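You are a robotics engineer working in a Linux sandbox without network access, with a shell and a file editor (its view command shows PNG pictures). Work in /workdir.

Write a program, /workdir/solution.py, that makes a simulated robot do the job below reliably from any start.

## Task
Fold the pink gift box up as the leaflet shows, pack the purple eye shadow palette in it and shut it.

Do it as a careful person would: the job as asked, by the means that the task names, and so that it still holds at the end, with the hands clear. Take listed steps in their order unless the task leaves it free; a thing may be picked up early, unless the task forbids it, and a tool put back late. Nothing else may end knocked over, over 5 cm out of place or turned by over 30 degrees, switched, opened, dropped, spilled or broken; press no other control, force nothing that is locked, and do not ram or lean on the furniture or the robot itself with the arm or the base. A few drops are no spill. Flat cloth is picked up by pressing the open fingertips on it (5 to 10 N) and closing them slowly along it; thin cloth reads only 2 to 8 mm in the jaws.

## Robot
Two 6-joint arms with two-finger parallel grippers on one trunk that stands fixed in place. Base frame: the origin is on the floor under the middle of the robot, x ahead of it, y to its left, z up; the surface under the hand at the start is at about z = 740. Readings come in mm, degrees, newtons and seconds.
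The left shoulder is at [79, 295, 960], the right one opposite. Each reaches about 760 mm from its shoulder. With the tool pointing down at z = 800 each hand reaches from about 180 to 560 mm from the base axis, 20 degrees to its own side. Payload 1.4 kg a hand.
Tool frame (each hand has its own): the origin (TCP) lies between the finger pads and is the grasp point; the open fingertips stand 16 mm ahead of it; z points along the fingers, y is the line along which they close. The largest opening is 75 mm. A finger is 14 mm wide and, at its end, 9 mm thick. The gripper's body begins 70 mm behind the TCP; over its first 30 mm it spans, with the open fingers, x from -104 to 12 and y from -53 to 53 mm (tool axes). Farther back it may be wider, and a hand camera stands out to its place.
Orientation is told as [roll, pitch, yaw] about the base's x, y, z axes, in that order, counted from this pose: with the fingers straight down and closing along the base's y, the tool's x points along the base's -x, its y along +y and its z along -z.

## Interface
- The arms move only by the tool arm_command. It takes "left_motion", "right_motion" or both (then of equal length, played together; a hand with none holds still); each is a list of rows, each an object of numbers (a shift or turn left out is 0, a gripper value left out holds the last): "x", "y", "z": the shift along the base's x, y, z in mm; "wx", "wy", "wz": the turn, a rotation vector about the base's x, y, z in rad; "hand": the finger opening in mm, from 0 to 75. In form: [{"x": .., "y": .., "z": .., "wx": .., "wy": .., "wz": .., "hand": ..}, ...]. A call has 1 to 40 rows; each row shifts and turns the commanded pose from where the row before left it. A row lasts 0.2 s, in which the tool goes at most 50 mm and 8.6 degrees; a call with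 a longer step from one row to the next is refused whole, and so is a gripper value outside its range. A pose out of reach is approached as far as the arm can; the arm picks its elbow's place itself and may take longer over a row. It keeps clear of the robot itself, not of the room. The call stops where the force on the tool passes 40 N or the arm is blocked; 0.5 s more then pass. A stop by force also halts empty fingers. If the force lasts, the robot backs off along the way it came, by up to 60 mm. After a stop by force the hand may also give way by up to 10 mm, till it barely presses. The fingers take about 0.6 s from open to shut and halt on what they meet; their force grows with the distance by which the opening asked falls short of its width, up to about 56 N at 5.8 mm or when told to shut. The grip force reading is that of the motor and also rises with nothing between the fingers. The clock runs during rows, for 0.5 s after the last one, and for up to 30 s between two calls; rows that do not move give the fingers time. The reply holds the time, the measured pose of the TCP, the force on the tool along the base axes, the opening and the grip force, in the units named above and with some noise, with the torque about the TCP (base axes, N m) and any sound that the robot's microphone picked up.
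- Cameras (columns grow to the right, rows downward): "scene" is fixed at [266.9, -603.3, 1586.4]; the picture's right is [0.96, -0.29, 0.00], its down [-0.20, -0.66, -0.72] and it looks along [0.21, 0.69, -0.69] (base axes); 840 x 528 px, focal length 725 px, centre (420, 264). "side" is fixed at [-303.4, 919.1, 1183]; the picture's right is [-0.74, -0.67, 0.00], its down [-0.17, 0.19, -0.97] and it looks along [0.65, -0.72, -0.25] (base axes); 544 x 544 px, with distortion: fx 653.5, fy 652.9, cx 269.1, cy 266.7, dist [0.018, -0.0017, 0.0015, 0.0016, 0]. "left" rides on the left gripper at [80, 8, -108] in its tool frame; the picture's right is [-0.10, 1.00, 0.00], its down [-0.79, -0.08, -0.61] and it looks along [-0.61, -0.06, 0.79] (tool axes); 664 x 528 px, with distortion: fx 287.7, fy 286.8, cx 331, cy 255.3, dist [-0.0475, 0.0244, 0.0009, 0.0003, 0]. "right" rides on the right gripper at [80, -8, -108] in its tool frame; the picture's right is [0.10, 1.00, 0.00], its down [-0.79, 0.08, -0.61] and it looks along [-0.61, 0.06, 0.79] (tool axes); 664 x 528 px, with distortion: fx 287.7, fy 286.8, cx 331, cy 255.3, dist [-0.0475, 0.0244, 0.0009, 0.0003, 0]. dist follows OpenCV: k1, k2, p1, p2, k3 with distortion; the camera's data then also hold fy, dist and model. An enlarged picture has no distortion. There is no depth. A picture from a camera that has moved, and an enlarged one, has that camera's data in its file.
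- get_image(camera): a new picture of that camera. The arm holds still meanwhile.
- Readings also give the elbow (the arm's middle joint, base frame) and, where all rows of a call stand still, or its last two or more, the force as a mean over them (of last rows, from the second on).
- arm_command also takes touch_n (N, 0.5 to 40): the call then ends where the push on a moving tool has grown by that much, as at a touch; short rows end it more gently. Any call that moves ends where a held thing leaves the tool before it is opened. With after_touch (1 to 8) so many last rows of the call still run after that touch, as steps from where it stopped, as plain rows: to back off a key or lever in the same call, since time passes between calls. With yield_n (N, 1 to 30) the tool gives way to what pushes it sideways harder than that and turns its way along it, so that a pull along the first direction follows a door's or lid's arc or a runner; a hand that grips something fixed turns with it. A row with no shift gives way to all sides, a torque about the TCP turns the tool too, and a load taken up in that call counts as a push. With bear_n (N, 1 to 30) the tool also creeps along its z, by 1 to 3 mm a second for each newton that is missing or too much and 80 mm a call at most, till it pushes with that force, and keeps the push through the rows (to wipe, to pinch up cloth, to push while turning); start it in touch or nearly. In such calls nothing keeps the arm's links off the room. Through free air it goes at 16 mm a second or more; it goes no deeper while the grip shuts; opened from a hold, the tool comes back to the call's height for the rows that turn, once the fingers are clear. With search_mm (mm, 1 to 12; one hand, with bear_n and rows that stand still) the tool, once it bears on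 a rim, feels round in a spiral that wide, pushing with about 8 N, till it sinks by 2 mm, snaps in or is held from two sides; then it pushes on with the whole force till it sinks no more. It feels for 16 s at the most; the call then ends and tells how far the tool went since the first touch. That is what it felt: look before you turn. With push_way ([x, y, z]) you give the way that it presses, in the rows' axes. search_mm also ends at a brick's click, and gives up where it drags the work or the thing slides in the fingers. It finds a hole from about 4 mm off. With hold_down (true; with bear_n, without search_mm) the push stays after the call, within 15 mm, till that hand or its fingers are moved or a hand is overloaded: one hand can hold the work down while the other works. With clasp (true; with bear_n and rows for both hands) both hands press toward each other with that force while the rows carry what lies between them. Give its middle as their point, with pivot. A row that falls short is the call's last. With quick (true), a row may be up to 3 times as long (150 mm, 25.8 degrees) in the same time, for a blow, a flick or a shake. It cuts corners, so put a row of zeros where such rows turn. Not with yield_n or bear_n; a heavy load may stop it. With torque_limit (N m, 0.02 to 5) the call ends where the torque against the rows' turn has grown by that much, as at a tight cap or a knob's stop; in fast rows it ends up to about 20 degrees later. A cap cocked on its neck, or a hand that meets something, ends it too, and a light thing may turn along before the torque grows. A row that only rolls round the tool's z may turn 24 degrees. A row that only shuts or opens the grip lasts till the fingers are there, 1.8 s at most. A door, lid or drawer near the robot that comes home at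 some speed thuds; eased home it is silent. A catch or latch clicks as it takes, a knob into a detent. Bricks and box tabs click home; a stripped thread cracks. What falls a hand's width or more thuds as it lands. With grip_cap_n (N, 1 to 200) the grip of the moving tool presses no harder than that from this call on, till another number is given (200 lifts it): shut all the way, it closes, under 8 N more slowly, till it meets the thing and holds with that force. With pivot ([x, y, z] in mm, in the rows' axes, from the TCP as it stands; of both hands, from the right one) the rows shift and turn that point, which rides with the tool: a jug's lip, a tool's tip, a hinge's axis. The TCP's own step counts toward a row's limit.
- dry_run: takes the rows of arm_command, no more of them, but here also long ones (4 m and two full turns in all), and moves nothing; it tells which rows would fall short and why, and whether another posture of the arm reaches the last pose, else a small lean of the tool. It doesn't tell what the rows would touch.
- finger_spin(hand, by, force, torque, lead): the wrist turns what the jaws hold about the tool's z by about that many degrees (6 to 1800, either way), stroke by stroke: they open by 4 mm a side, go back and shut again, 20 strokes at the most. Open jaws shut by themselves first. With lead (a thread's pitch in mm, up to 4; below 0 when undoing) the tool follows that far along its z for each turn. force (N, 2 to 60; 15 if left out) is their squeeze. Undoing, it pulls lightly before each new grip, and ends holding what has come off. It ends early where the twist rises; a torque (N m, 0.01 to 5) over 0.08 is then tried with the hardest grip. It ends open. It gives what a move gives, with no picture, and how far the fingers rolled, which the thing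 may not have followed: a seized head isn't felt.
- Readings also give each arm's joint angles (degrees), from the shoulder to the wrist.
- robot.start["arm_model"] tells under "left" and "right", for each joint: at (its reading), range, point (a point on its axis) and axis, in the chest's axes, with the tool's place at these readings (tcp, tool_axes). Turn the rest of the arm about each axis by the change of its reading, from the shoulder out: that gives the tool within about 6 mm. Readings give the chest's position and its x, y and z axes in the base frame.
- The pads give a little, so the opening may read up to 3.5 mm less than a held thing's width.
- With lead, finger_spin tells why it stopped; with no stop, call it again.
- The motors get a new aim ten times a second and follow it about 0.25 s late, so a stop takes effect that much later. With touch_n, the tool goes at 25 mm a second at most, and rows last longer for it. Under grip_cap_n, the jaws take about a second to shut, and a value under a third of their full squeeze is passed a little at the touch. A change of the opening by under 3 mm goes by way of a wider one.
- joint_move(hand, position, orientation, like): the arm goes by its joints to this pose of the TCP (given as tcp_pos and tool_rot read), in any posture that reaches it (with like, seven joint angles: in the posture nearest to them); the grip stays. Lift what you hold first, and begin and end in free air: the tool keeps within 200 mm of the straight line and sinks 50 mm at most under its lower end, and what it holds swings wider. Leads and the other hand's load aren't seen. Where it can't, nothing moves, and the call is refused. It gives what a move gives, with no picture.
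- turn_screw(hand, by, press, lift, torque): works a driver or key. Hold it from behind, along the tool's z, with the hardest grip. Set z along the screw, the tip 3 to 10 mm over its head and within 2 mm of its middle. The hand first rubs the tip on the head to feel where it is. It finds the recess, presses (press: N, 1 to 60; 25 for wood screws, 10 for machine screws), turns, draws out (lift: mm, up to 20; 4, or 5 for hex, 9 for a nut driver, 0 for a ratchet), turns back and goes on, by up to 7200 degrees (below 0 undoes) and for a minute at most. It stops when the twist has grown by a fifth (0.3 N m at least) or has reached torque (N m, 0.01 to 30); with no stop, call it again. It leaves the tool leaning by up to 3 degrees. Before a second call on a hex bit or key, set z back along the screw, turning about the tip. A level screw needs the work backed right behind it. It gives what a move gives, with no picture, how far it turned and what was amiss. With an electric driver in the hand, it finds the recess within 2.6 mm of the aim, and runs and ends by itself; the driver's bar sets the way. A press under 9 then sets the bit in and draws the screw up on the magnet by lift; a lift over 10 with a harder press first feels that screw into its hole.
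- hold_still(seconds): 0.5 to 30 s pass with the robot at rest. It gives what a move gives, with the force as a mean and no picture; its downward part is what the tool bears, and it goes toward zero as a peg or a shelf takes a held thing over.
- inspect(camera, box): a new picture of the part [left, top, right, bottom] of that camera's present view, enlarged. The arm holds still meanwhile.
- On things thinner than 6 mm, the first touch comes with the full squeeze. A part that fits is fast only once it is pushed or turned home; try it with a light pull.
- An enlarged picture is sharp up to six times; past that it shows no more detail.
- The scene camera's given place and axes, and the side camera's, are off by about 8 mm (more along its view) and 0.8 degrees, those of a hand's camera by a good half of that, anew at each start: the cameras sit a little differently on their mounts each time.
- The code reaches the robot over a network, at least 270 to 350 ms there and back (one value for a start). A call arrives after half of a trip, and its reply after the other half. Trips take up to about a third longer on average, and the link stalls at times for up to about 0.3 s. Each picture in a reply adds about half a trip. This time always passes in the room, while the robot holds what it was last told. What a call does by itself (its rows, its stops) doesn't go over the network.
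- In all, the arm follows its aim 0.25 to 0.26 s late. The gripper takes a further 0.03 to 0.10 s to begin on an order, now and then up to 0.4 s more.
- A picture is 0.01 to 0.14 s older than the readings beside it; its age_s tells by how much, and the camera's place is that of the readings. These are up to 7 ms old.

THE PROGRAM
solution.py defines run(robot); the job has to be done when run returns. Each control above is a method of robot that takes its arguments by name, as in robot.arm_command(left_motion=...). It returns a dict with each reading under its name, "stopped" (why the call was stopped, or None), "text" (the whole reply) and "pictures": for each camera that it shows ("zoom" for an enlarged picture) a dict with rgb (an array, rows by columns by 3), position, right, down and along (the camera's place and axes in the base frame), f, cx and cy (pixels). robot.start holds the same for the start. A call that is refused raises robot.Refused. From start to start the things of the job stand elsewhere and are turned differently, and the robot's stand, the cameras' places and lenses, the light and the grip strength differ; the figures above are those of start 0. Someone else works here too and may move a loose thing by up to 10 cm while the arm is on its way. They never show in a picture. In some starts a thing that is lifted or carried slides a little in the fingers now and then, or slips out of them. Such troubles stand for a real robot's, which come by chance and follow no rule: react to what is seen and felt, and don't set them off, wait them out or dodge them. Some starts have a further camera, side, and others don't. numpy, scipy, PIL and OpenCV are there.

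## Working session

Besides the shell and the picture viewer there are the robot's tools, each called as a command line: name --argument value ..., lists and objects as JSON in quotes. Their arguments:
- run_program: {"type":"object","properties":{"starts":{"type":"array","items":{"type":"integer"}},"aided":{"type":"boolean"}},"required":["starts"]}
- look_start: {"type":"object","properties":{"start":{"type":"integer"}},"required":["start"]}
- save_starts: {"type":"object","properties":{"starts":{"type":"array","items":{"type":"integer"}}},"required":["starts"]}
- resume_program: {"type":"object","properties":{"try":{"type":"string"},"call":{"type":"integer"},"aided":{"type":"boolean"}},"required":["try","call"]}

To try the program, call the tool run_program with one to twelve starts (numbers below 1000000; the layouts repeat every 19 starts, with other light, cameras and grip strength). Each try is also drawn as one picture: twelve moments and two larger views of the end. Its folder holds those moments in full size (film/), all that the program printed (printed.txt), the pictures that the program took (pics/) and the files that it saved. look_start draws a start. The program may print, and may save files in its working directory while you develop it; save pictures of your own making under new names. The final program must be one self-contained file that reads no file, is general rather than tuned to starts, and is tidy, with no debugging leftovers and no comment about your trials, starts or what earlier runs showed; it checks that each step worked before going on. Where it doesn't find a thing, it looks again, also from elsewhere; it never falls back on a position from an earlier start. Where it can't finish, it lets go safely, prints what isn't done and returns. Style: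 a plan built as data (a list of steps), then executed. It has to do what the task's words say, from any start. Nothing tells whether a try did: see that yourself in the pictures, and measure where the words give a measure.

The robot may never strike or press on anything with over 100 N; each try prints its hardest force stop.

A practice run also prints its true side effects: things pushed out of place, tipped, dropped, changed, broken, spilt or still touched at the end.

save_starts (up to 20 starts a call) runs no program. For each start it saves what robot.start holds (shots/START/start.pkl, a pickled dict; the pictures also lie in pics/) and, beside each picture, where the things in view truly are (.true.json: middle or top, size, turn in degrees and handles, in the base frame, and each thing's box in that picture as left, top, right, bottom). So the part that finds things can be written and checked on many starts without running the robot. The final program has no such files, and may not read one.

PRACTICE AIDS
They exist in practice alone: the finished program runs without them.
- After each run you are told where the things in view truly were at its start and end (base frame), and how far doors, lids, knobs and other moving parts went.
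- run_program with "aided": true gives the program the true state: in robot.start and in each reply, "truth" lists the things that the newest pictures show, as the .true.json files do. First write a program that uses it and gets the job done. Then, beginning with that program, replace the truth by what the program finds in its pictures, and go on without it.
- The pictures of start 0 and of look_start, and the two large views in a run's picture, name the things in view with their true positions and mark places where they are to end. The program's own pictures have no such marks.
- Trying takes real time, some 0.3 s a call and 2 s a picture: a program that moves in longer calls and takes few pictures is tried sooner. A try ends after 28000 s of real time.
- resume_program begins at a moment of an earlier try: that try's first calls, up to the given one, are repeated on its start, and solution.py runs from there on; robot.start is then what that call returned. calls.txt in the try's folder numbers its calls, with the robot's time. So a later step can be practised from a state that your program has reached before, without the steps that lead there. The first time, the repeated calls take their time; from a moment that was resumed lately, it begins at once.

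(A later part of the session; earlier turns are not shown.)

View /tmp/a.png

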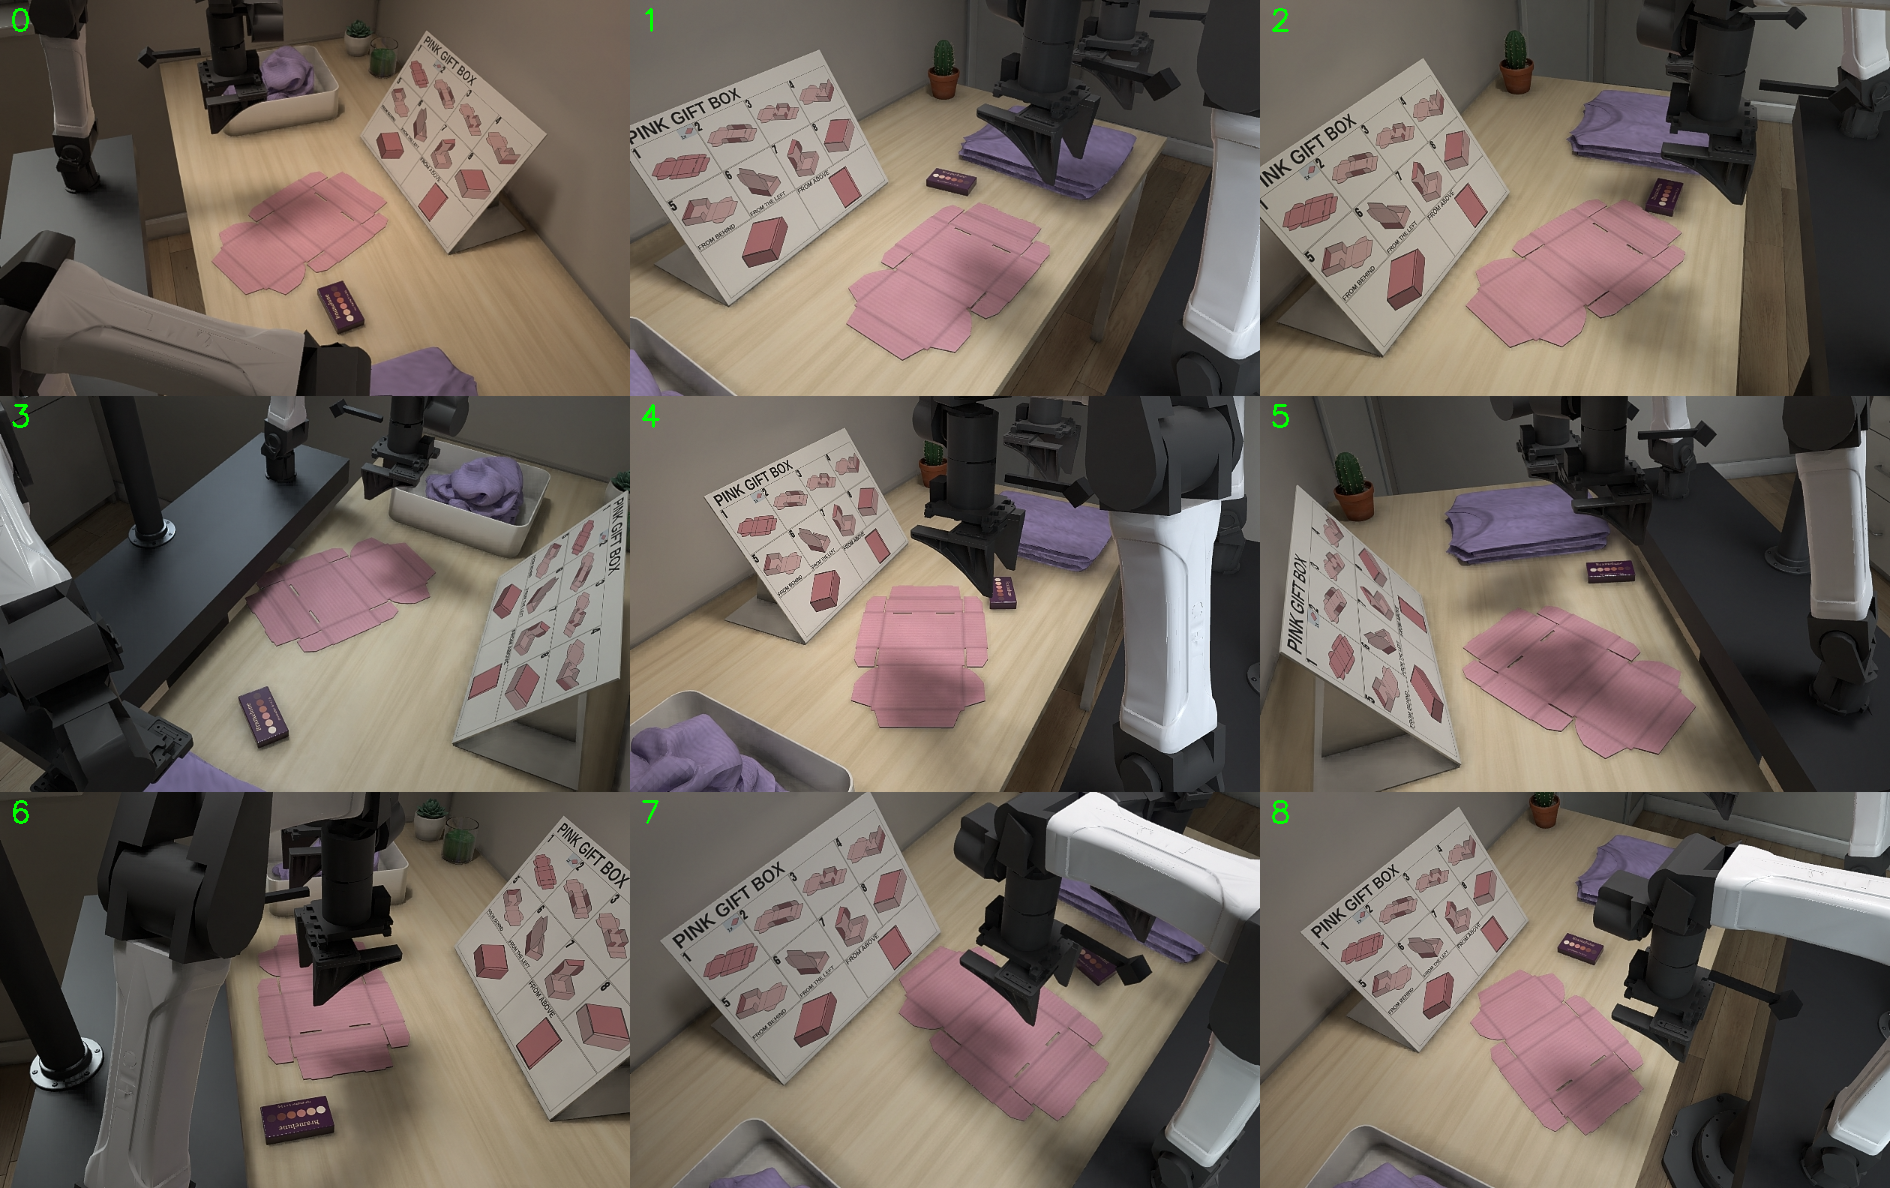

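View /tmp/b.png

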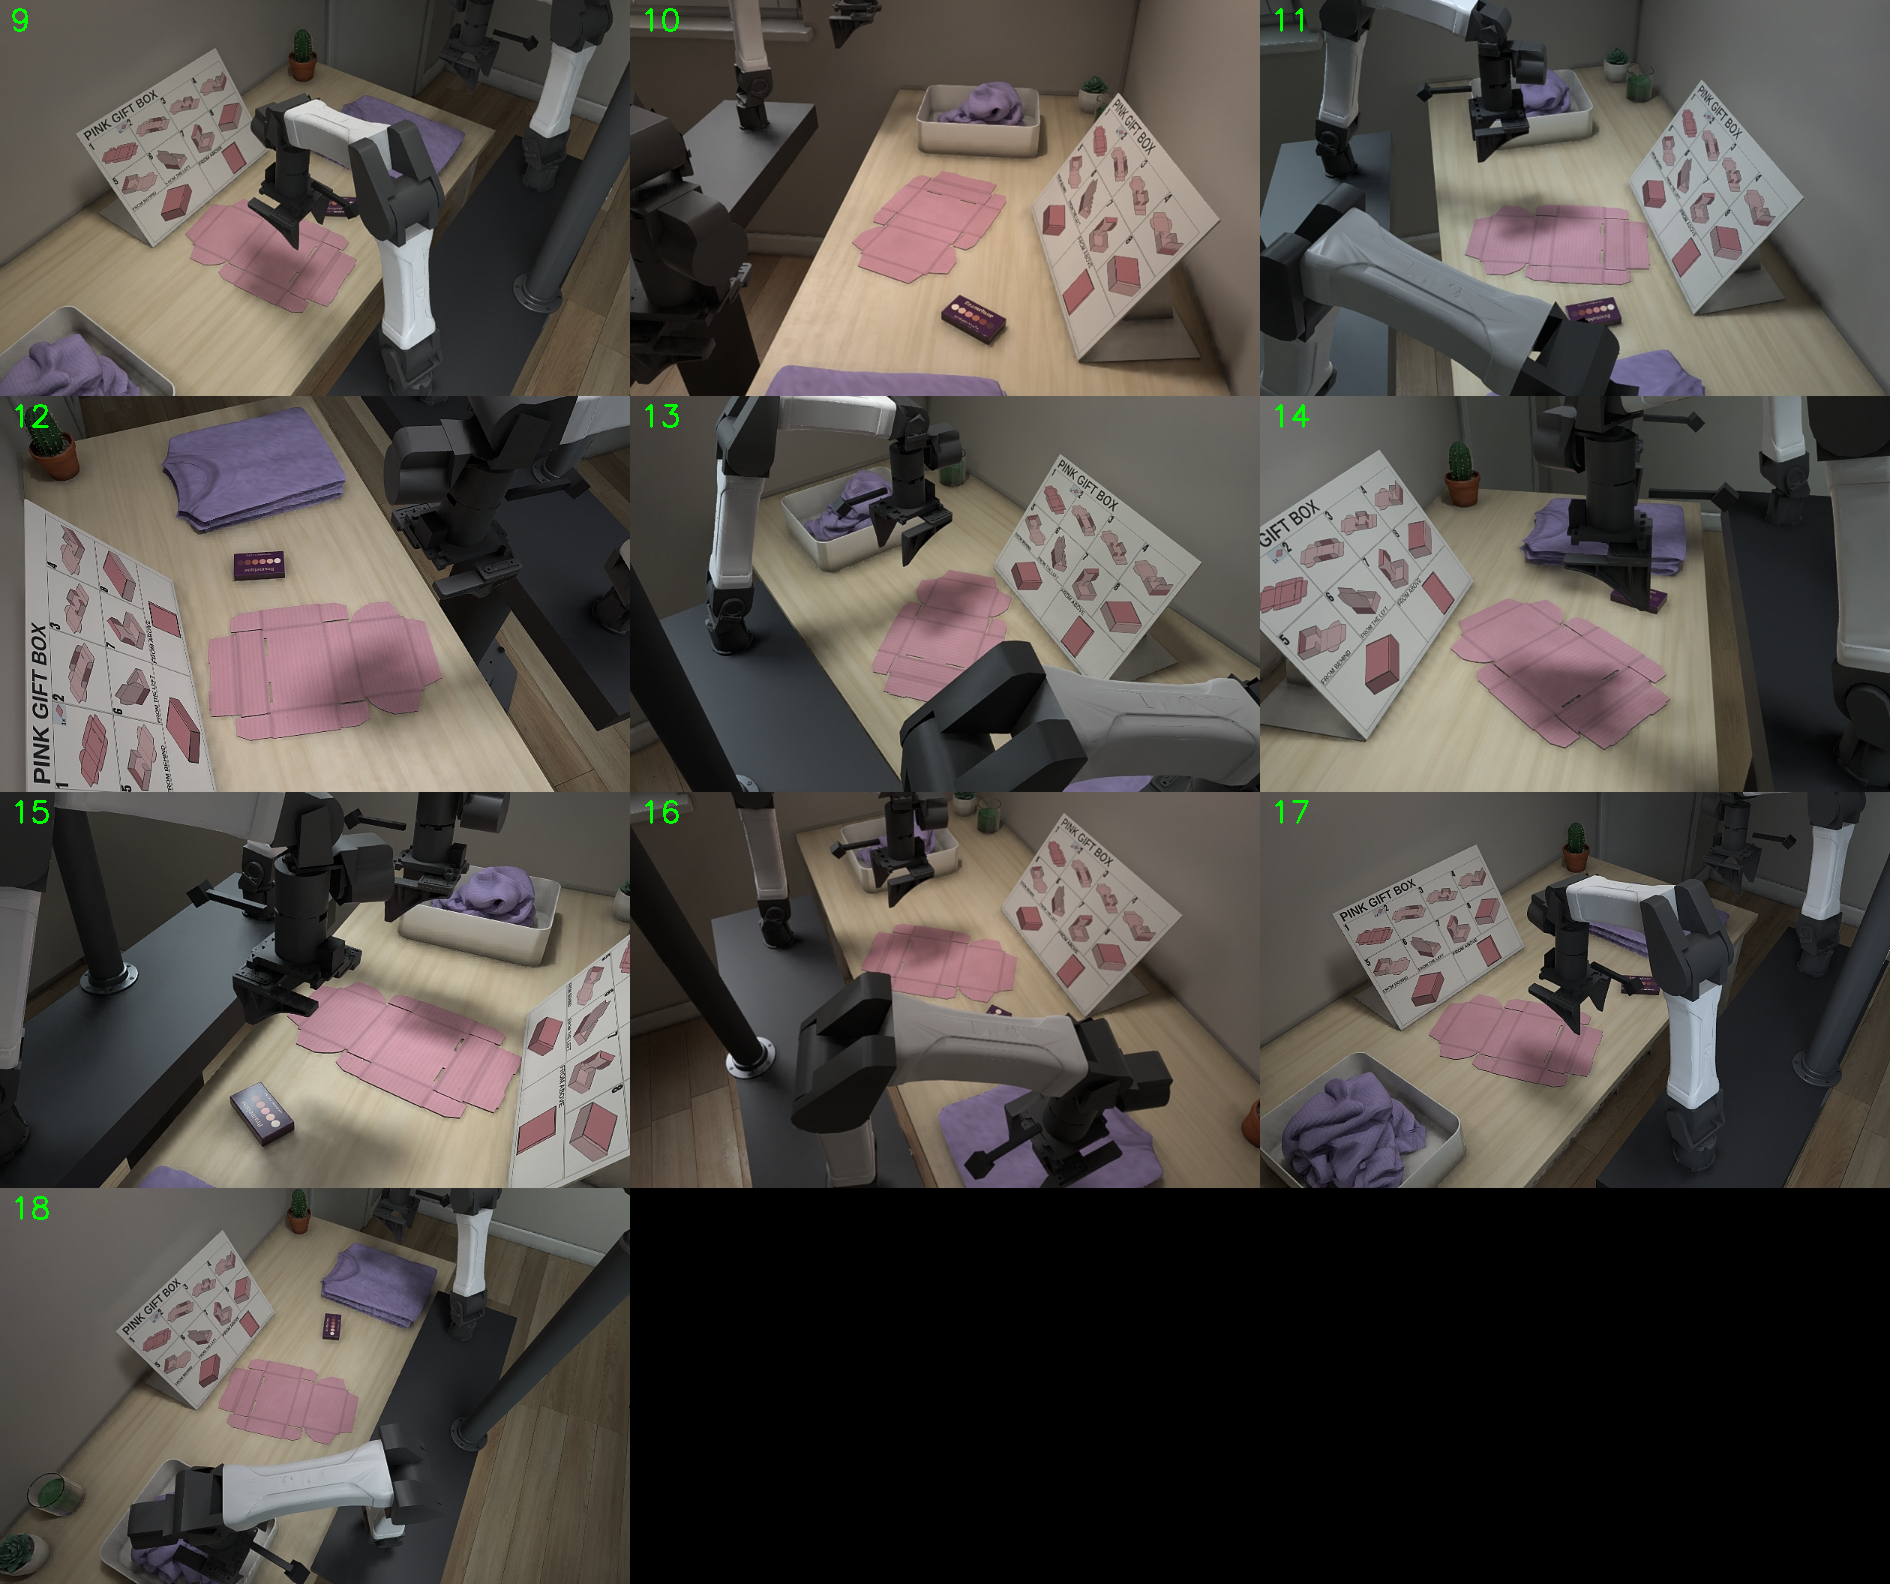

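```bash
cd /workdir; cat > /tmp/geo.py <<'EOF'
import json,glob,pickle,numpy as np,cv2,collections
acc=collections.defaultdict(list)
for s in range(19):
    T={}
    for f in glob.glob(f'shots/{s}/pics/*.true.json'):
        d=json.load(open(f))
        for t in d['things']: T[t['name']]=t
    b=T['pink gift box']
    c=np.array(b['centre']); 
    a=np.array(T['pink gift box lid flap']['centre'])-np.array(T['pink gift box front wall']['centre']) if 'pink gift box lid flap' in T and 'pink gift box front wall' in T else None
    th=np.arctan2(a[1],a[0])-np.pi/2 if a is not None else np.radians(b['yaw'])
    R=np.array([[np.cos(th),-np.sin(th),0],[np.sin(th),np.cos(th),0],[0,0,1]])
    for n,t in T.items():
        if n.startswith('pink') and 'pivot' in t:
            acc[n,'c'].append(R.T@(np.array(t['centre'])-c)); acc[n,'p'].append(R.T@(np.array(t['pivot'])-c)); acc[n,'a'].append(R.T@np.array(t['axis']))
            if 'handles' in t: acc[n,'h'].append(R.T@(np.array(t['handles'][0])-c))
            acc[n,'so'].append(t['shut_open'])
for k in sorted(acc): print(k,len(acc[k]),np.round(np.mean(acc[k],0),2),np.round(np.std(acc[k],0),2))
print(json.load(open('shots/0/pics/000_scene.true.json')).keys())
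print(json.load(open('shots/0/pics/000_scene.true.json'))['things'][:3])
EOF
python3 /tmp/geo.py; python3 -c "
import importlib.metadata as m
print([d.metadata['Name'] for d in m.distributions()])"; which gcc g++ cc clang
```

```text
('pink gift box back wall', 'a') 17 [ 1. -0.  0.] [0.   0.01 0.  ]
('pink gift box back wall', 'c') 17 [-0.17 78.22  0.  ] [0.42 0.38 0.  ]
('pink gift box back wall', 'p') 17 [1.00e-02 5.66e+01 0.00e+00] [0.41 0.38 0.  ]
('pink gift box back wall', 'so') 17 [90.  0.] [0. 0.]
('pink gift box front wall', 'a') 17 [-1.  0.  0.] [0.   0.01 0.  ]
('pink gift box front wall', 'c') 17 [ -0.1  -78.31   0.  ] [0.49 0.43 0.  ]
('pink gift box front wall', 'p') 17 [-3.000e-02 -5.668e+01  0.000e+00] [0.52 0.47 0.  ]
('pink gift box front wall', 'so') 17 [90.  0.] [0. 0.]
('pink gift box inner wall', 'a') 13 [-1. -0.  0.] [0.   0.01 0.  ]
('pink gift box inner wall', 'c') 13 [ 3.0000e-02 -1.2763e+02  0.0000e+00] [0.73 0.29 0.  ]
('pink gift box inner wall', 'h') 13 [  -0.   -140.65    0.  ] [0.91 0.37 0.  ]
('pink gift box inner wall', 'p') 13 [ 2.0000e-02 -1.0634e+02  0.0000e+00] [0.74 0.39 0.  ]
('pink gift box inner wall', 'so') 13 [90.  0.] [0. 0.]
('pink gift box left back ear', 'a') 17 [ 1. -0.  0.] [0.   0.01 0.  ]
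('pink gift box left back ear', 'c') 17 [-97.92  77.46   0.  ] [0.56 0.51 0.  ]
('pink gift box left back ear', 'h') 17 [-89.16  95.56   0.  ] [0.58 0.49 0.  ]
('pink gift box left back ear', 'p') 17 [-98.83  53.18   0.  ] [0.47 0.58 0.  ]
('pink gift box left back ear', 'so') 17 [90.  0.] [0. 0.]
('pink gift box left front ear', 'a') 13 [-1.  0.  0.] [0.   0.01 0.  ]
('pink gift box left front ear', 'c') 13 [-98.1  -80.57   0.  ] [0.37 0.66 0.  ]
('pink gift box left front ear', 'h') 13 [ -89.28 -101.17    0.  ] [0.57 0.63 0.  ]
('pink gift box left front ear', 'p') 13 [-98.98 -53.2    0.  ] [0.33 0.66 0.  ]
('pink gift box left front ear', 'so') 13 [90.  0.] [0. 0.]
('pink gift box left lid wing', 'a') 14 [0. 1. 0.] [0.01 0.   0.  ]
('pink gift box left lid wing', 'c') 14 [-87.38 153.6    0.  ] [0.56 0.44 0.  ]
('pink gift box left lid wing', 'h') 14 [-98.91 163.61   0.  ] [0.56 0.65 0.  ]
('pink gift box left lid wing', 'p') 14 [-72.06 151.37   0.  ] [0.62 0.31 0.  ]
('pink gift box left lid wing', 'so') 14 [90.  0.] [0. 0.]
('pink gift box left side', 'a') 17 [0. 1. 0.] [0.01 0.   0.  ]
('pink gift box left side', 'c') 17 [-98.28  -0.12   0.  ] [0.38 0.49 0.  ]
('pink gift box left side', 'p') 17 [-76.5   -0.17   0.  ] [0.42 0.52 0.  ]
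('pink gift box left side', 'so') 17 [90.  0.] [0. 0.]
('pink gift box lid', 'a') 12 [ 1. -0.  0.] [0.   0.01 0.  ]
('pink gift box lid', 'c') 12 [ -0.25 151.22   0.  ] [0.46 0.47 0.  ]
('pink gift box lid', 'p') 12 [-0.17 99.41  0.  ] [0.39 0.36 0.  ]
('pink gift box lid', 'so') 12 [90.  0.] [0. 0.]
('pink gift box lid flap', 'a') 9 [ 1. -0.  0.] [0. 0. 0.]
('pink gift box lid flap', 'c') 9 [-4.0000e-02  2.1955e+02  0.0000e+00] [0.36 0.47 0.  ]
('pink gift box lid flap', 'h') 9 [-1.2000e-01  2.2957e+02  0.0000e+00] [0.58 0.24 0.  ]
('pink gift box lid flap', 'p') 9 [3.0000e-02 2.0245e+02 0.0000e+00] [0.57 0.42 0.  ]
('pink gift box lid flap', 'so') 9 [90.  0.] [0. 0.]
('pink gift box right back ear', 'a') 17 [1. 0. 0.] [0. 0. 0.]
('pink gift box right back ear', 'c') 17 [97.69 77.49  0.  ] [0.49 0.49 0.  ]
('pink gift box right back ear', 'h') 17 [93.63 95.55  0.  ] [0.52 0.54 0.  ]
('pink gift box right back ear', 'p') 17 [98.71 53.25  0.  ] [0.37 0.54 0.  ]
('pink gift box right back ear', 'so') 17 [90.  0.] [0. 0.]
('pink gift box right front ear', 'a') 13 [-1.  0.  0.] [0.   0.01 0.  ]
('pink gift box right front ear', 'c') 13 [ 97.9  -80.43   0.  ] [0.49 0.65 0.  ]
('pink gift box right front ear', 'h') 13 [  93.73 -101.37    0.  ] [0.71 0.52 0.  ]
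('pink gift box right front ear', 'p') 13 [ 98.73 -53.32   0.  ] [0.45 0.64 0.  ]
('pink gift box right front ear', 'so') 13 [90.  0.] [0. 0.]
('pink gift box right lid wing', 'a') 12 [ 0. -1.  0.] [0. 0. 0.]
('pink gift box right lid wing', 'c') 12 [ 87.3  153.73   0.  ] [0.52 0.33 0.  ]
('pink gift box right lid wing', 'h') 12 [ 98.81 163.52   0.  ] [0.51 0.42 0.  ]
('pink gift box right lid wing', 'p') 12 [ 71.68 151.29   0.  ] [0.54 0.54 0.  ]
('pink gift box right lid wing', 'so') 12 [90.  0.] [0. 0.]
('pink gift box right side', 'a') 16 [-0. -1.  0.] [0.01 0.   0.  ]
('pink gift box right side', 'c') 16 [ 9.815e+01 -1.000e-02  0.000e+00] [0.5  0.51 0.  ]
('pink gift box right side', 'p') 16 [7.639e+01 7.000e-02 0.000e+00] [0.33 0.5  0.  ]
('pink gift box right side', 'so') 16 [90.  0.] [0. 0.]
('pink gift box wall top', 'a') 13 [-1. -0.  0.] [0.   0.01 0.  ]
('pink gift box wall top', 'c') 13 [  -0.15 -103.28    0.  ] [0.67 0.42 0.  ]
('pink gift box wall top', 'p') 13 [ -0.14 -99.67   0.  ] [0.77 0.3  0.  ]
('pink gift box wall top', 'so') 13 [90.  0.] [0. 0.]
dict_keys(['time_s', 'things'])
[{'name': 'pink gift box', 'centre': [512.0, 181.0, 741.0], 'size': [153.0, 113.0, 3.0], 'yaw': 116.0, 'tilt': 0, 'foot_top_z': [740.0, 743.0], 'box': [365, 251, 482, 336]}, {'name': 'purple eye shadow palette', 'centre': [484.0, -55.0, 749.0], 'size': [96.0, 54.0, 18.0], 'yaw': 96.0, 'tilt': 0, 'foot_top_z': [740.0, 758.0], 'box': [423, 374, 487, 446]}, {'name': 'pink gift box inside', 'top': [511.0, 180.0, 743.0], 'size': [126.0, 76.0], 'yaw': 116.0}]
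['opencv-python-headless', 'PyOpenGL', 'scipy', 'pillow', 'fsspec', 'numpy', 'absl-py', 'glfw', 'mujoco', 'etils', 'typing_extensions', 'importlib_resources', 'zipp']which: no gcc in (/usr/local/sbin:/usr/local/bin:/usr/sbin:/usr/bin:/sbin:/bin)
which: no g++ in (/usr/local/sbin:/usr/local/bin:/usr/sbin:/usr/bin:/sbin:/bin)
which: no cc in (/usr/local/sbin:/usr/local/bin:/usr/sbin:/usr/bin:/sbin:/bin)
which: no clang in (/usr/local/sbin:/usr/local/bin:/usr/sbin:/usr/bin:/sbin:/bin)
```

View /workdir/runs/002_start0/film.png

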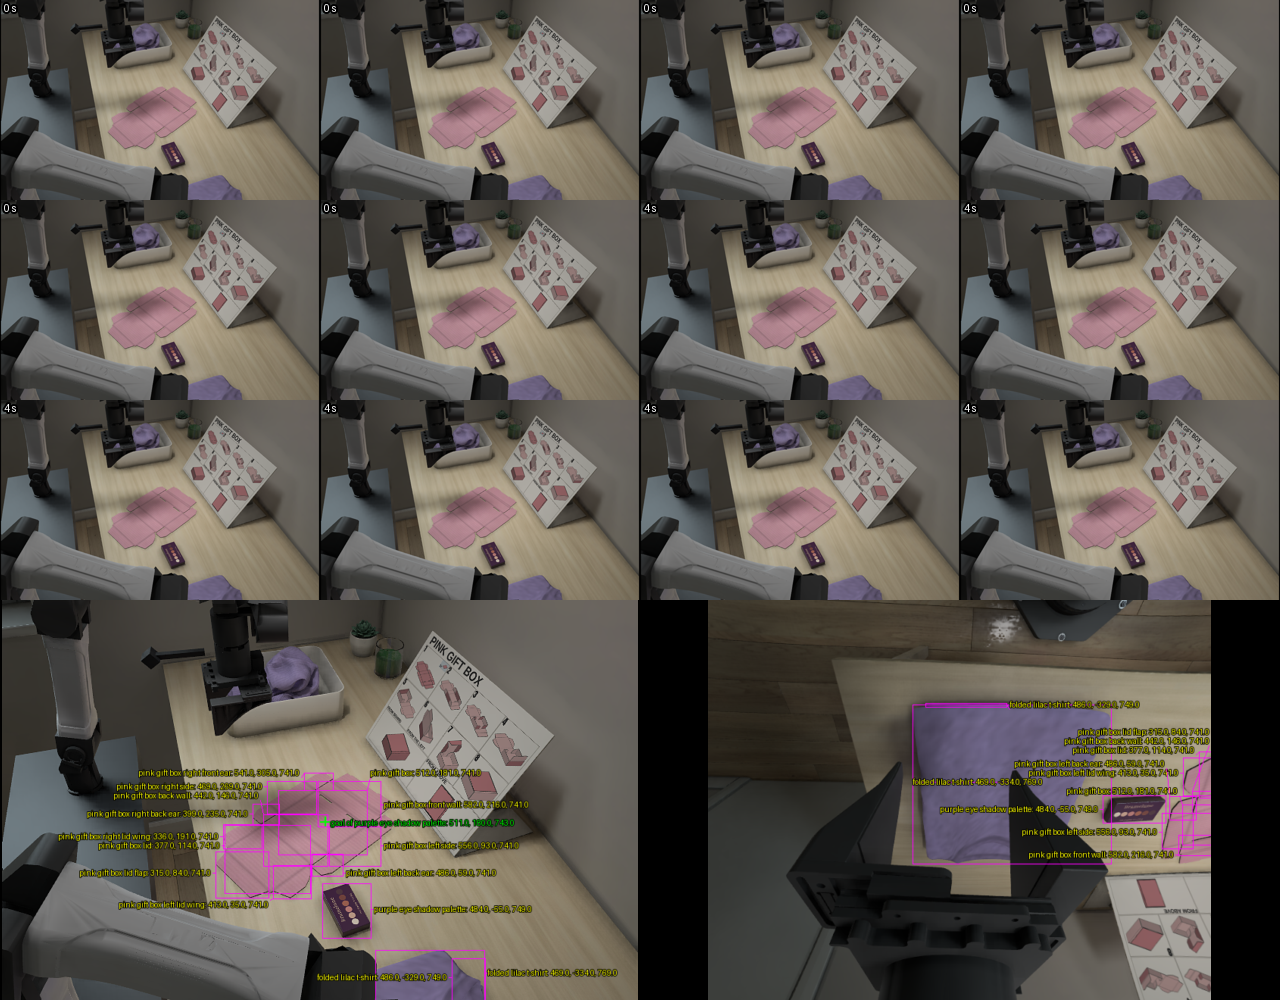

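```bash
cd /workdir
cat > solution.py <<'EOF'
import numpy as np, cv2, time, pickle
from scipy.spatial.transform import Rotation as Ro
R0=np.diag([-1.,1,-1])
def rot(rpy): return Ro.from_euler('xyz',rpy,degrees=True).as_matrix()@R0
def proj(pic,p):
    d=np.array(p)-pic['position']; z=d@pic['along']
    return pic['cx']+pic['f']*(d@pic['right'])/z, pic['cy']+pic['f']*(d@pic['down'])/z
def rows(dp,w=(0,0,0),n=None,hand=None):
    dp=np.array(dp,float);w=np.array(w,float)
    n=n or int(max(1,np.ceil(np.linalg.norm(dp)/25),np.ceil(np.linalg.norm(w)/0.12)))
    r=dict(zip(['x','y','z','wx','wy','wz'],map(float,np.r_[dp,w]/n)))
    if hand is not None: r['hand']=hand
    return [dict(r) for _ in range(n)]
def run(robot):
    st=robot.start
    def show(tag,r,t0):
        print(tag,'%.2f'%(time.time()-t0),r['clock'],r['stopped'],r['left_tcp_pos'],r['left_tool_rot'],r['left_ft_force'],r['left_grip_width'],list(r.get('pictures',{})))
    def mv(tag,**k):
        t0=time.time(); r=robot.arm_command(**k); show(tag,r,t0); return r
    r=mv('zero',left_motion=rows([0,0,0])); print(r['text']); print(r.keys())
    r=mv('zero',left_motion=rows([0,0,0]))
    r=mv('go',left_motion=rows([100,0,-150]))
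    r=mv('zero',left_motion=rows([0,0,0]))
    for i in range(6): r=mv('x+1',left_motion=rows([1,0,0]))
    for i in range(8): r=mv('x-1',left_motion=rows([-1,0,0]))
    for i in range(6): r=mv('z+1',left_motion=rows([0,0,1]))
    for i in range(8): r=mv('z-1',left_motion=rows([0,0,-1]))
    for i in range(6): r=mv('y+1',left_motion=rows([0,1,0]))
    for i in range(8): r=mv('y-1',left_motion=rows([0,-1,0]))
    def zoom(cam,r,h=50):
        u,v=proj(st['pictures'][cam],np.array(r['left_tcp_pos'])+[0,0,30])
        t0=time.time(); z=robot.inspect(camera=cam,box=[int(u-h*1.5),int(v-h),int(u+h*1.5),int(v+h)]); print('zoom',time.time()-t0)
    for k in range(4):
        zoom('scene',r,70); zoom('side',r,50)
        r=mv('turn',left_motion=rows([0,0,0],[0,0,-np.pi/6]))
    r=mv('shut',left_motion=rows([0,0,0],hand=0))
    zoom('scene',r,70); zoom('side',r,50)
    t0=time.time(); r=robot.get_image(camera='left'); print(time.time()-t0, r.keys(), r['text'])
    t0=time.time(); r=robot.dry_run(left_motion=rows([300,0,0])); print(time.time()-t0, r.keys(), r['text'])
    t0=time.time(); r=robot.hold_still(seconds=10); print(time.time()-t0, r.keys(), r['text'])
EOF
```

```text
(no output)
```

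run_program --starts '[1]'

```text
start 1: the program ran to its end; ended at 78 s after 64 calls; force stops 0; side effects: none; picture: runs/003_start1/film.png
truly, at the start (base frame, mm): pink gift box middle [472.0, 84.0, 741.0], turned -2.0 degrees; purple eye shadow palette middle [620.0, -92.0, 749.0], turned -170.0 degrees; pink gift box inside top [472.0, 85.0, 743.0], turned -2.0 degrees; pink gift box left back ear middle [378.0, 165.0, 741.0], turned to 0.0 degrees (shut 90.0, open 0.0); pink gift box left side middle [374.0, 88.0, 741.0], turned to -0.0 degrees (shut 90.0, open 0.0); pink gift box left lid wing middle [391.0, 241.0, 741.0], turned to 0.0 degrees (shut 90.0, open 0.0); pink gift box left front ear middle [371.0, 7.0, 741.0], turned to -0.0 degrees (shut 90.0, open 0.0); pink gift box inner wall middle [467.0, -44.0, 741.0], turned to 0.0 degrees (shut 90.0, open 0.0); pink gift box back wall middle [475.0, 162.0, 741.0], turned to -0.0 degrees (shut 90.0, open 0.0); pink gift box wall top middle [468.0, -20.0, 741.0], turned to -0.0 degrees (shut 90.0, open 0.0); pink gift box lid middle [478.0, 235.0, 741.0], turned to -0.0 degrees (shut 90.0, open 0.0); pink gift box front wall middle [469.0, 5.0, 741.0], turned to -0.0 degrees (shut 90.0, open 0.0); pink gift box lid flap middle [481.0, 303.0, 741.0], turned to 0.0 degrees (shut 90.0, open 0.0); folded lilac t-shirt middle [519.0, -334.0, 769.0], turned -89.0 degrees; folded lilac t-shirt middle [536.0, -329.0, 749.0], turned -91.0 degrees; pink gift box right back ear middle [573.0, 157.0, 741.0], turned to 0.0 degrees (shut 90.0, open 0.0)
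truly, at the end (base frame, mm): pink gift box middle [472.0, 84.0, 741.0], turned -2.0 degrees; purple eye shadow palette middle [620.0, -92.0, 749.0], turned -170.0 degrees; pink gift box inside top [472.0, 85.0, 743.0], turned -2.0 degrees; pink gift box left back ear middle [378.0, 165.0, 741.0], turned to 0.0 degrees (shut 90.0, open 0.0); pink gift box left side middle [374.0, 88.0, 741.0], turned to -0.0 degrees (shut 90.0, open 0.0); pink gift box back wall middle [475.0, 162.0, 741.0], turned to -0.0 degrees (shut 90.0, open 0.0); pink gift box left lid wing middle [391.0, 241.0, 741.0], turned to 0.0 degrees (shut 90.0, open 0.0); pink gift box lid middle [478.0, 235.0, 741.0], turned to -0.0 degrees (shut 90.0, open 0.0); pink gift box left front ear middle [371.0, 7.0, 741.0], turned to -0.0 degrees (shut 90.0, open 0.0); pink gift box front wall middle [469.0, 5.0, 741.0], turned to -0.0 degrees (shut 90.0, open 0.0); pink gift box right back ear middle [573.0, 157.0, 741.0], turned to 0.0 degrees (shut 90.0, open 0.0); pink gift box wall top middle [468.0, -20.0, 741.0], turned to -0.0 degrees (shut 90.0, open 0.0); pink gift box lid flap middle [481.0, 303.0, 741.0], turned to 0.0 degrees (shut 90.0, open 0.0); pink gift box right side middle [570.0, 80.0, 741.0], turned to -0.0 degrees (shut 90.0, open 0.0); pink gift box right lid wing middle [566.0, 234.0, 741.0], turned to 0.0 degrees (shut 90.0, open 0.0); pink gift box inner wall middle [467.0, -44.0, 741.0], turned to 0.0 degrees (shut 90.0, open 0.0)
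truly, parts that move: pink gift box left back ear turns from 90 (shut) to 0 (open) degrees: 0 at the start, 0 to 0 on the way, 0 at the end; pink gift box left side turns from 90 (shut) to 0 (open) degrees: -0 at the start, -0 to -0 on the way, -0 at the end; pink gift box left lid wing turns from 90 (shut) to 0 (open) degrees: 0 at the start, 0 to 0 on the way, 0 at the end; pink gift box left front ear turns from 90 (shut) to 0 (open) degrees: -0 at the start, -0 to -0 on the way, -0 at the end; pink gift box inner wall turns from 90 (shut) to 0 (open) degrees: 0 at the start, 0 to 0 on the way, 0 at the end; pink gift box back wall turns from 90 (shut) to 0 (open) degrees: -0 at the start, -0 to -0 on the way, -0 at the end; pink gift box wall top turns from 90 (shut) to 0 (open) degrees: -0 at the start, -0 to -0 on the way, -0 at the end; pink gift box lid turns from 90 (shut) to 0 (open) degrees: -0 at the start, -0 to -0 on the way, -0 at the end
869.8] [0.0, 0.3, -0.3] [-0.7, 0.9, -0.9] 75.0 []
y-1 0.82 49.1 None [395.8, 148.2, 869.7] [0.0, 0.2, -0.3] [-0.6, -0.3, 0.4] 75.0 []
y-1 1.36 50.1 None [396.6, 147.7, 870.9] [-0.1, 0.1, -0.3] [-0.9, 1.4, 0.5] 75.0 []
y-1 1.25 51.2 None [396.5, 146.6, 870.6] [-0.1, 0.1, -0.3] [-1.7, 0.5, -0.8] 75.0 []
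zoom 1.8403408527374268
zoom 1.8463032245635986
turn 1.77 54.2 None [398.1, 145.3, 872.2] [-0.2, -0.2, -30.1] [4.1, -1.9, -0.4] 75.0 []
zoom 1.6569793224334717
zoom 1.4360849857330322
turn 1.69 57.1 None [397.7, 145.2, 869.8] [0.0, 0.5, -59.9] [-1.4, 0.4, 0.3] 75.0 []
zoom 1.9290087223052979
zoom 1.901714563369751
turn 2.27 60.1 None [397.3, 145.6, 870.0] [-0.4, 0.2, -89.8] [0.0, -0.1, 1.0] 75.0 []
zoom 2.342397689819336
zoom 1.8401553630828857
turn 1.97 63.0 None [397.2, 145.4, 869.4] [-0.5, 0.2, -120.1] [1.1, -1.3, -0.1] 75.0 []
shut 1.75 64.5 None [397.1, 145.8, 869.9] [-0.6, 0.1, -120.0] [-0.2, 0.7, -0.7] 0.0 []
zoom 1.9320073127746582
zoom 1.8150506019592285
2.3398115634918213 dict_keys(['stopped', 'text', 'taken', 'pictures']) taken
0.7695770263671875 dict_keys(['stopped', 'text', 'left hand would fall short', 'pictures']) left hand would fall short: row 7, 8, 9, 10, 11, 12 (row 7: joint 4 at its end (1 is at the shoulder); short by 14.0 mm and 0.0 degrees; no clear posture reaches the last pose from here)
8.88435673713684 dict_keys(['stopped', 'text', 'clock', 'left_tcp_pos', 'left_tool_rot', 'left_ft_force', 'left_mean force', 'left_moment', 'left_grip_width', 'left_grasp_force', 'left_joint angles', 'left_elbow', 'right_tcp_pos', 'right_tool_rot', 'right_ft_force', 'right_mean force', 'right_moment', 'right_grip_width', 'right_grasp_force', 'right_joint angles', 'right_elbow', 'chest position', 'chest axes', 'pictures']) clock: 77.4
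left_tcp_pos: [397.3, 145.7, 870.1]
left_tool_rot: [-0.5, 0.1, -120.0]
left_ft_force: [-0.8, 0.0, 0.5]
left_mean force: [-0.23, 0.26, -0.19]
left_moment: [0.04, 0.03, 0.0]
left_grip_width: 0.0
left_grasp_force: 42.9
left_joint angles: [31.4, 25.8, 0.0, 98.2, 56.5, 90.1, -88.6]
left_elbow: [174.8, 231.3, 1199.0]
right_tcp_pos: [301.5, -144.7, 1007.0]
right_tool_rot: [-0.1, -0.2, -0.2]
right_ft_force: [-1.1, -0.6, 0.5]
right_mean force: [0.05, 0.12, 0.0]
right_moment: [0.0, 0.0, 0.01]
right_grip_width: 75.0
right_grasp_force: 0.1
right_joint angles: [28.6, 11.7, 0.0, 85.4, 82.7, 90.2, 28.8]
right_elbow: [123.6, -263.1, 1215.8]
chest position: [0.0, 0.0, 959.9]
chest axes: [[1.0, 0.0, 0.0], [0.0, 1.0, 0.0], [0.0, 0.0, 1.0]]
```

```bash
cd /workdir; grep -E '^(zero|go|[xyz][+-]1)' runs/003_start1/printed.txt | cut -c1-90; cat > mont.py <<'EOF'
import sys,cv2,numpy as np,glob
def mont(files,cols,w,out,crop=None,gamma=1.0):
    ims=[]
    for f in files:
        im=cv2.imread(f)
        if crop: im=im[crop[1]:crop[3],crop[0]:crop[2]]
        if gamma!=1: im=(255*(im/255.)**gamma).astype(np.uint8)
        h=int(w*im.shape[0]/im.shape[1]); im=cv2.resize(im,(w,h),interpolation=cv2.INTER_AREA)
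        cv2.putText(im,f.split('/')[-1][:-4],(3,14),0,0.45,(0,255,0),1); ims.append(im)
    H=max(i.shape[0] for i in ims); ims=[np.pad(i,((0,H-i.shape[0]),(0,0),(0,0))) for i in ims]
    while len(ims)%cols: ims.append(ims[0]*0)
    cv2.imwrite(out,np.vstack([np.hstack(ims[i:i+cols]) for i in range(0,len(ims),cols)]))
if __name__=='__main__':
    g=1.0
    a=sys.argv[1:]
    if a[0].startswith('g'): g=float(a.pop(0)[1:])
    mont(a[2:],int(a[0]),int(a[1]),'/tmp/m.png',gamma=g)
EOF
python3 mont.py g0.55 4 420 runs/003_start1/pics/*zoom.png runs/003_start1/pics/*_left.png
```

```text
zero 1.11 1.0 None [298.9, 147.0, 1022.8] [-0.1, 0.1, -0.2] [0.3, -0.2, 0.1] 75.0 []
zero 1.10 2.1 None [298.9, 147.0, 1022.8] [-0.1, 0.1, -0.2] [-0.1, 0.4, -0.1] 75.0 []
go 2.17 4.6 None [397.4, 147.8, 874.0] [0.0, 0.2, -0.1] [-3.0, 0.3, -0.9] 75.0 []
zero 1.08 5.7 None [397.4, 147.8, 874.1] [0.0, 0.2, 0.0] [-1.6, 0.6, -0.7] 75.0 []
x+1 2.11 6.8 None [398.8, 147.7, 874.2] [0.0, 0.1, -0.1] [-1.3, 0.5, -0.3] 75.0 []
x+1 1.11 7.9 None [400.1, 147.6, 874.1] [-0.1, 0.0, -0.1] [-0.7, 0.5, 1.1] 75.0 []
x+1 1.21 9.0 None [401.9, 147.0, 874.0] [-0.1, -0.1, -0.1] [-1.4, 0.0, -0.7] 75.0 []
x+1 1.36 10.1 None [403.1, 146.2, 873.9] [-0.1, -0.1, -0.1] [-2.0, 0.2, 0.3] 75.0 []
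x+1 1.08 11.2 None [403.6, 146.2, 873.7] [-0.1, -0.1, -0.1] [-1.6, 1.0, 0.9] 75.0 []
x+1 1.52 12.2 None [404.3, 146.1, 873.1] [-0.1, -0.1, -0.1] [-1.4, 0.0, 0.1] 75.0 []
x-1 0.97 13.3 None [404.4, 146.2, 873.1] [-0.1, -0.1, -0.1] [-1.7, -0.2, -0.5] 75.0 []
x-1 1.05 14.3 None [404.4, 146.1, 873.1] [-0.1, -0.1, -0.1] [-0.3, -0.9, 0.7] 75.0 []
x-1 1.06 15.5 None [403.1, 146.4, 872.2] [0.0, 0.1, -0.1] [1.4, -0.4, -0.3] 75.0 []
x-1 1.11 16.6 None [401.1, 146.9, 871.0] [0.1, 0.4, -0.2] [0.9, -0.6, 1.2] 75.0 []
x-1 1.81 17.7 None [400.2, 147.4, 871.0] [0.1, 0.4, -0.2] [4.5, -2.0, -0.8] 75.0 []
x-1 1.06 18.8 None [398.8, 147.1, 871.2] [0.1, 0.4, -0.2] [1.7, -0.9, -0.4] 75.0 []
x-1 0.98 19.8 None [397.9, 147.5, 870.7] [0.1, 0.4, -0.3] [1.7, -0.3, 0.4] 75.0 []
x-1 0.90 20.9 None [397.9, 147.6, 870.6] [0.1, 0.4, -0.3] [1.4, -0.4, 0.7] 75.0 []
z+1 1.03 22.0 None [397.1, 147.6, 871.5] [0.1, 0.3, -0.3] [3.9, -1.6, -0.7] 75.0 []
z+1 1.65 23.1 None [396.6, 147.9, 871.7] [0.1, 0.5, -0.3] [-0.7, 0.1, -0.6] 75.0 []
z+1 1.09 24.1 None [396.7, 148.1, 872.1] [0.1, 0.4, -0.3] [-0.3, 0.4, -0.6] 75.0 []
z+1 1.19 25.2 None [395.9, 148.2, 873.0] [0.1, 0.5, -0.3] [0.3, -0.1, -1.6] 75.0 []
z+1 1.21 26.4 None [395.8, 148.3, 873.9] [0.1, 0.5, -0.3] [-0.2, -0.1, -0.2] 75.0 []
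z+1 1.10 27.5 None [396.2, 147.9, 875.2] [0.1, 0.4, -0.3] [-0.2, 0.8, -1.2] 75.0 []
z-1 1.59 28.7 None [396.2, 148.0, 875.4] [0.1, 0.4, -0.2] [-0.1, 0.9, -1.4] 75.0 []
z-1 1.17 29.7 None [396.5, 148.3, 875.3] [0.1, 0.4, -0.2] [0.5, 1.0, -0.5] 75.0 []
z-1 1.09 30.8 None [397.0, 147.5, 874.9] [0.0, 0.2, -0.2] [1.1, -0.3, 0.7] 75.0 []
z-1 1.27 31.8 None [397.0, 147.5, 874.9] [0.0, 0.2, -0.3] [1.1, 0.1, 0.0] 75.0 []
z-1 0.94 32.9 None [398.1, 147.3, 874.7] [0.0, 0.1, -0.2] [0.4, -0.3, -0.2] 75.0 []
z-1 1.63 34.0 None [398.2, 147.5, 873.8] [-0.1, 0.0, -0.2] [0.3, -0.4, 0.9] 75.0 []
z-1 0.86 35.1 None [397.7, 147.2, 873.4] [-0.1, 0.0, -0.3] [0.8, -0.3, 1.0] 75.0 []
z-1 1.14 36.3 None [397.8, 146.6, 872.6] [-0.1, -0.1, -0.3] [0.5, 0.3, -0.4] 75.0 []
y+1 1.03 37.4 None [397.5, 148.0, 871.5] [-0.1, 0.0, -0.2] [0.1, 0.0, 0.7] 75.0 []
y+1 0.92 38.4 None [397.3, 148.7, 870.9] [-0.1, 0.1, -0.1] [1.4, -0.8, -0.1] 75.0 []
y+1 1.60 39.4 None [396.9, 149.4, 870.3] [0.0, 0.1, -0.1] [-0.7, -0.6, -0.6] 75.0 []
y+1 0.93 40.5 None [396.5, 150.0, 869.7] [0.0, 0.2, -0.2] [1.5, -0.5, 2.2] 75.0 []
y+1 0.92 41.6 None [396.8, 151.3, 869.5] [0.0, 0.2, -0.1] [1.4, -1.2, 0.2] 75.0 []
y+1 0.64 42.7 None [397.1, 152.1, 869.6] [0.0, 0.2, -0.1] [1.0, -0.8, -0.5] 75.0 []
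y-1 1.05 43.7 None [396.5, 150.8, 869.9] [0.0, 0.2, -0.3] [0.5, -0.1, -1.9] 75.0 []
y-1 1.47 44.7 None [396.7, 151.3, 869.6] [0.0, 0.3, -0.2] [-0.4, 0.9, -0.6] 75.0 []
y-1 0.71 45.8 None [396.5, 150.8, 869.7] [0.0, 0.3, -0.2] [0.3, -0.2, -0.2] 75.0 []
y-1 0.68 46.9 None [396.1, 149.9, 869.7] [0.0, 0.3, -0.3] [-0.2, 0.1, -0.7] 75.0 []
y-1 0.68 48.0 None [395.8, 149.2, 869.8] [0.0, 0.3, -0.3] [-0.7, 0.9, -0.9] 75.0 []
y-1 0.82 49.1 None [395.8, 148.2, 869.7] [0.0, 0.2, -0.3] [-0.6, -0.3, 0.4] 75.0 []
y-1 1.36 50.1 None [396.6, 147.7, 870.9] [-0.1, 0.1, -0.3] [-0.9, 1.4, 0.5] 75.0 []
y-1 1.25 51.2 None [396.5, 146.6, 870.6] [-0.1, 0.1, -0.3] [-1.7, 0.5, -0.8] 75.0 []
```

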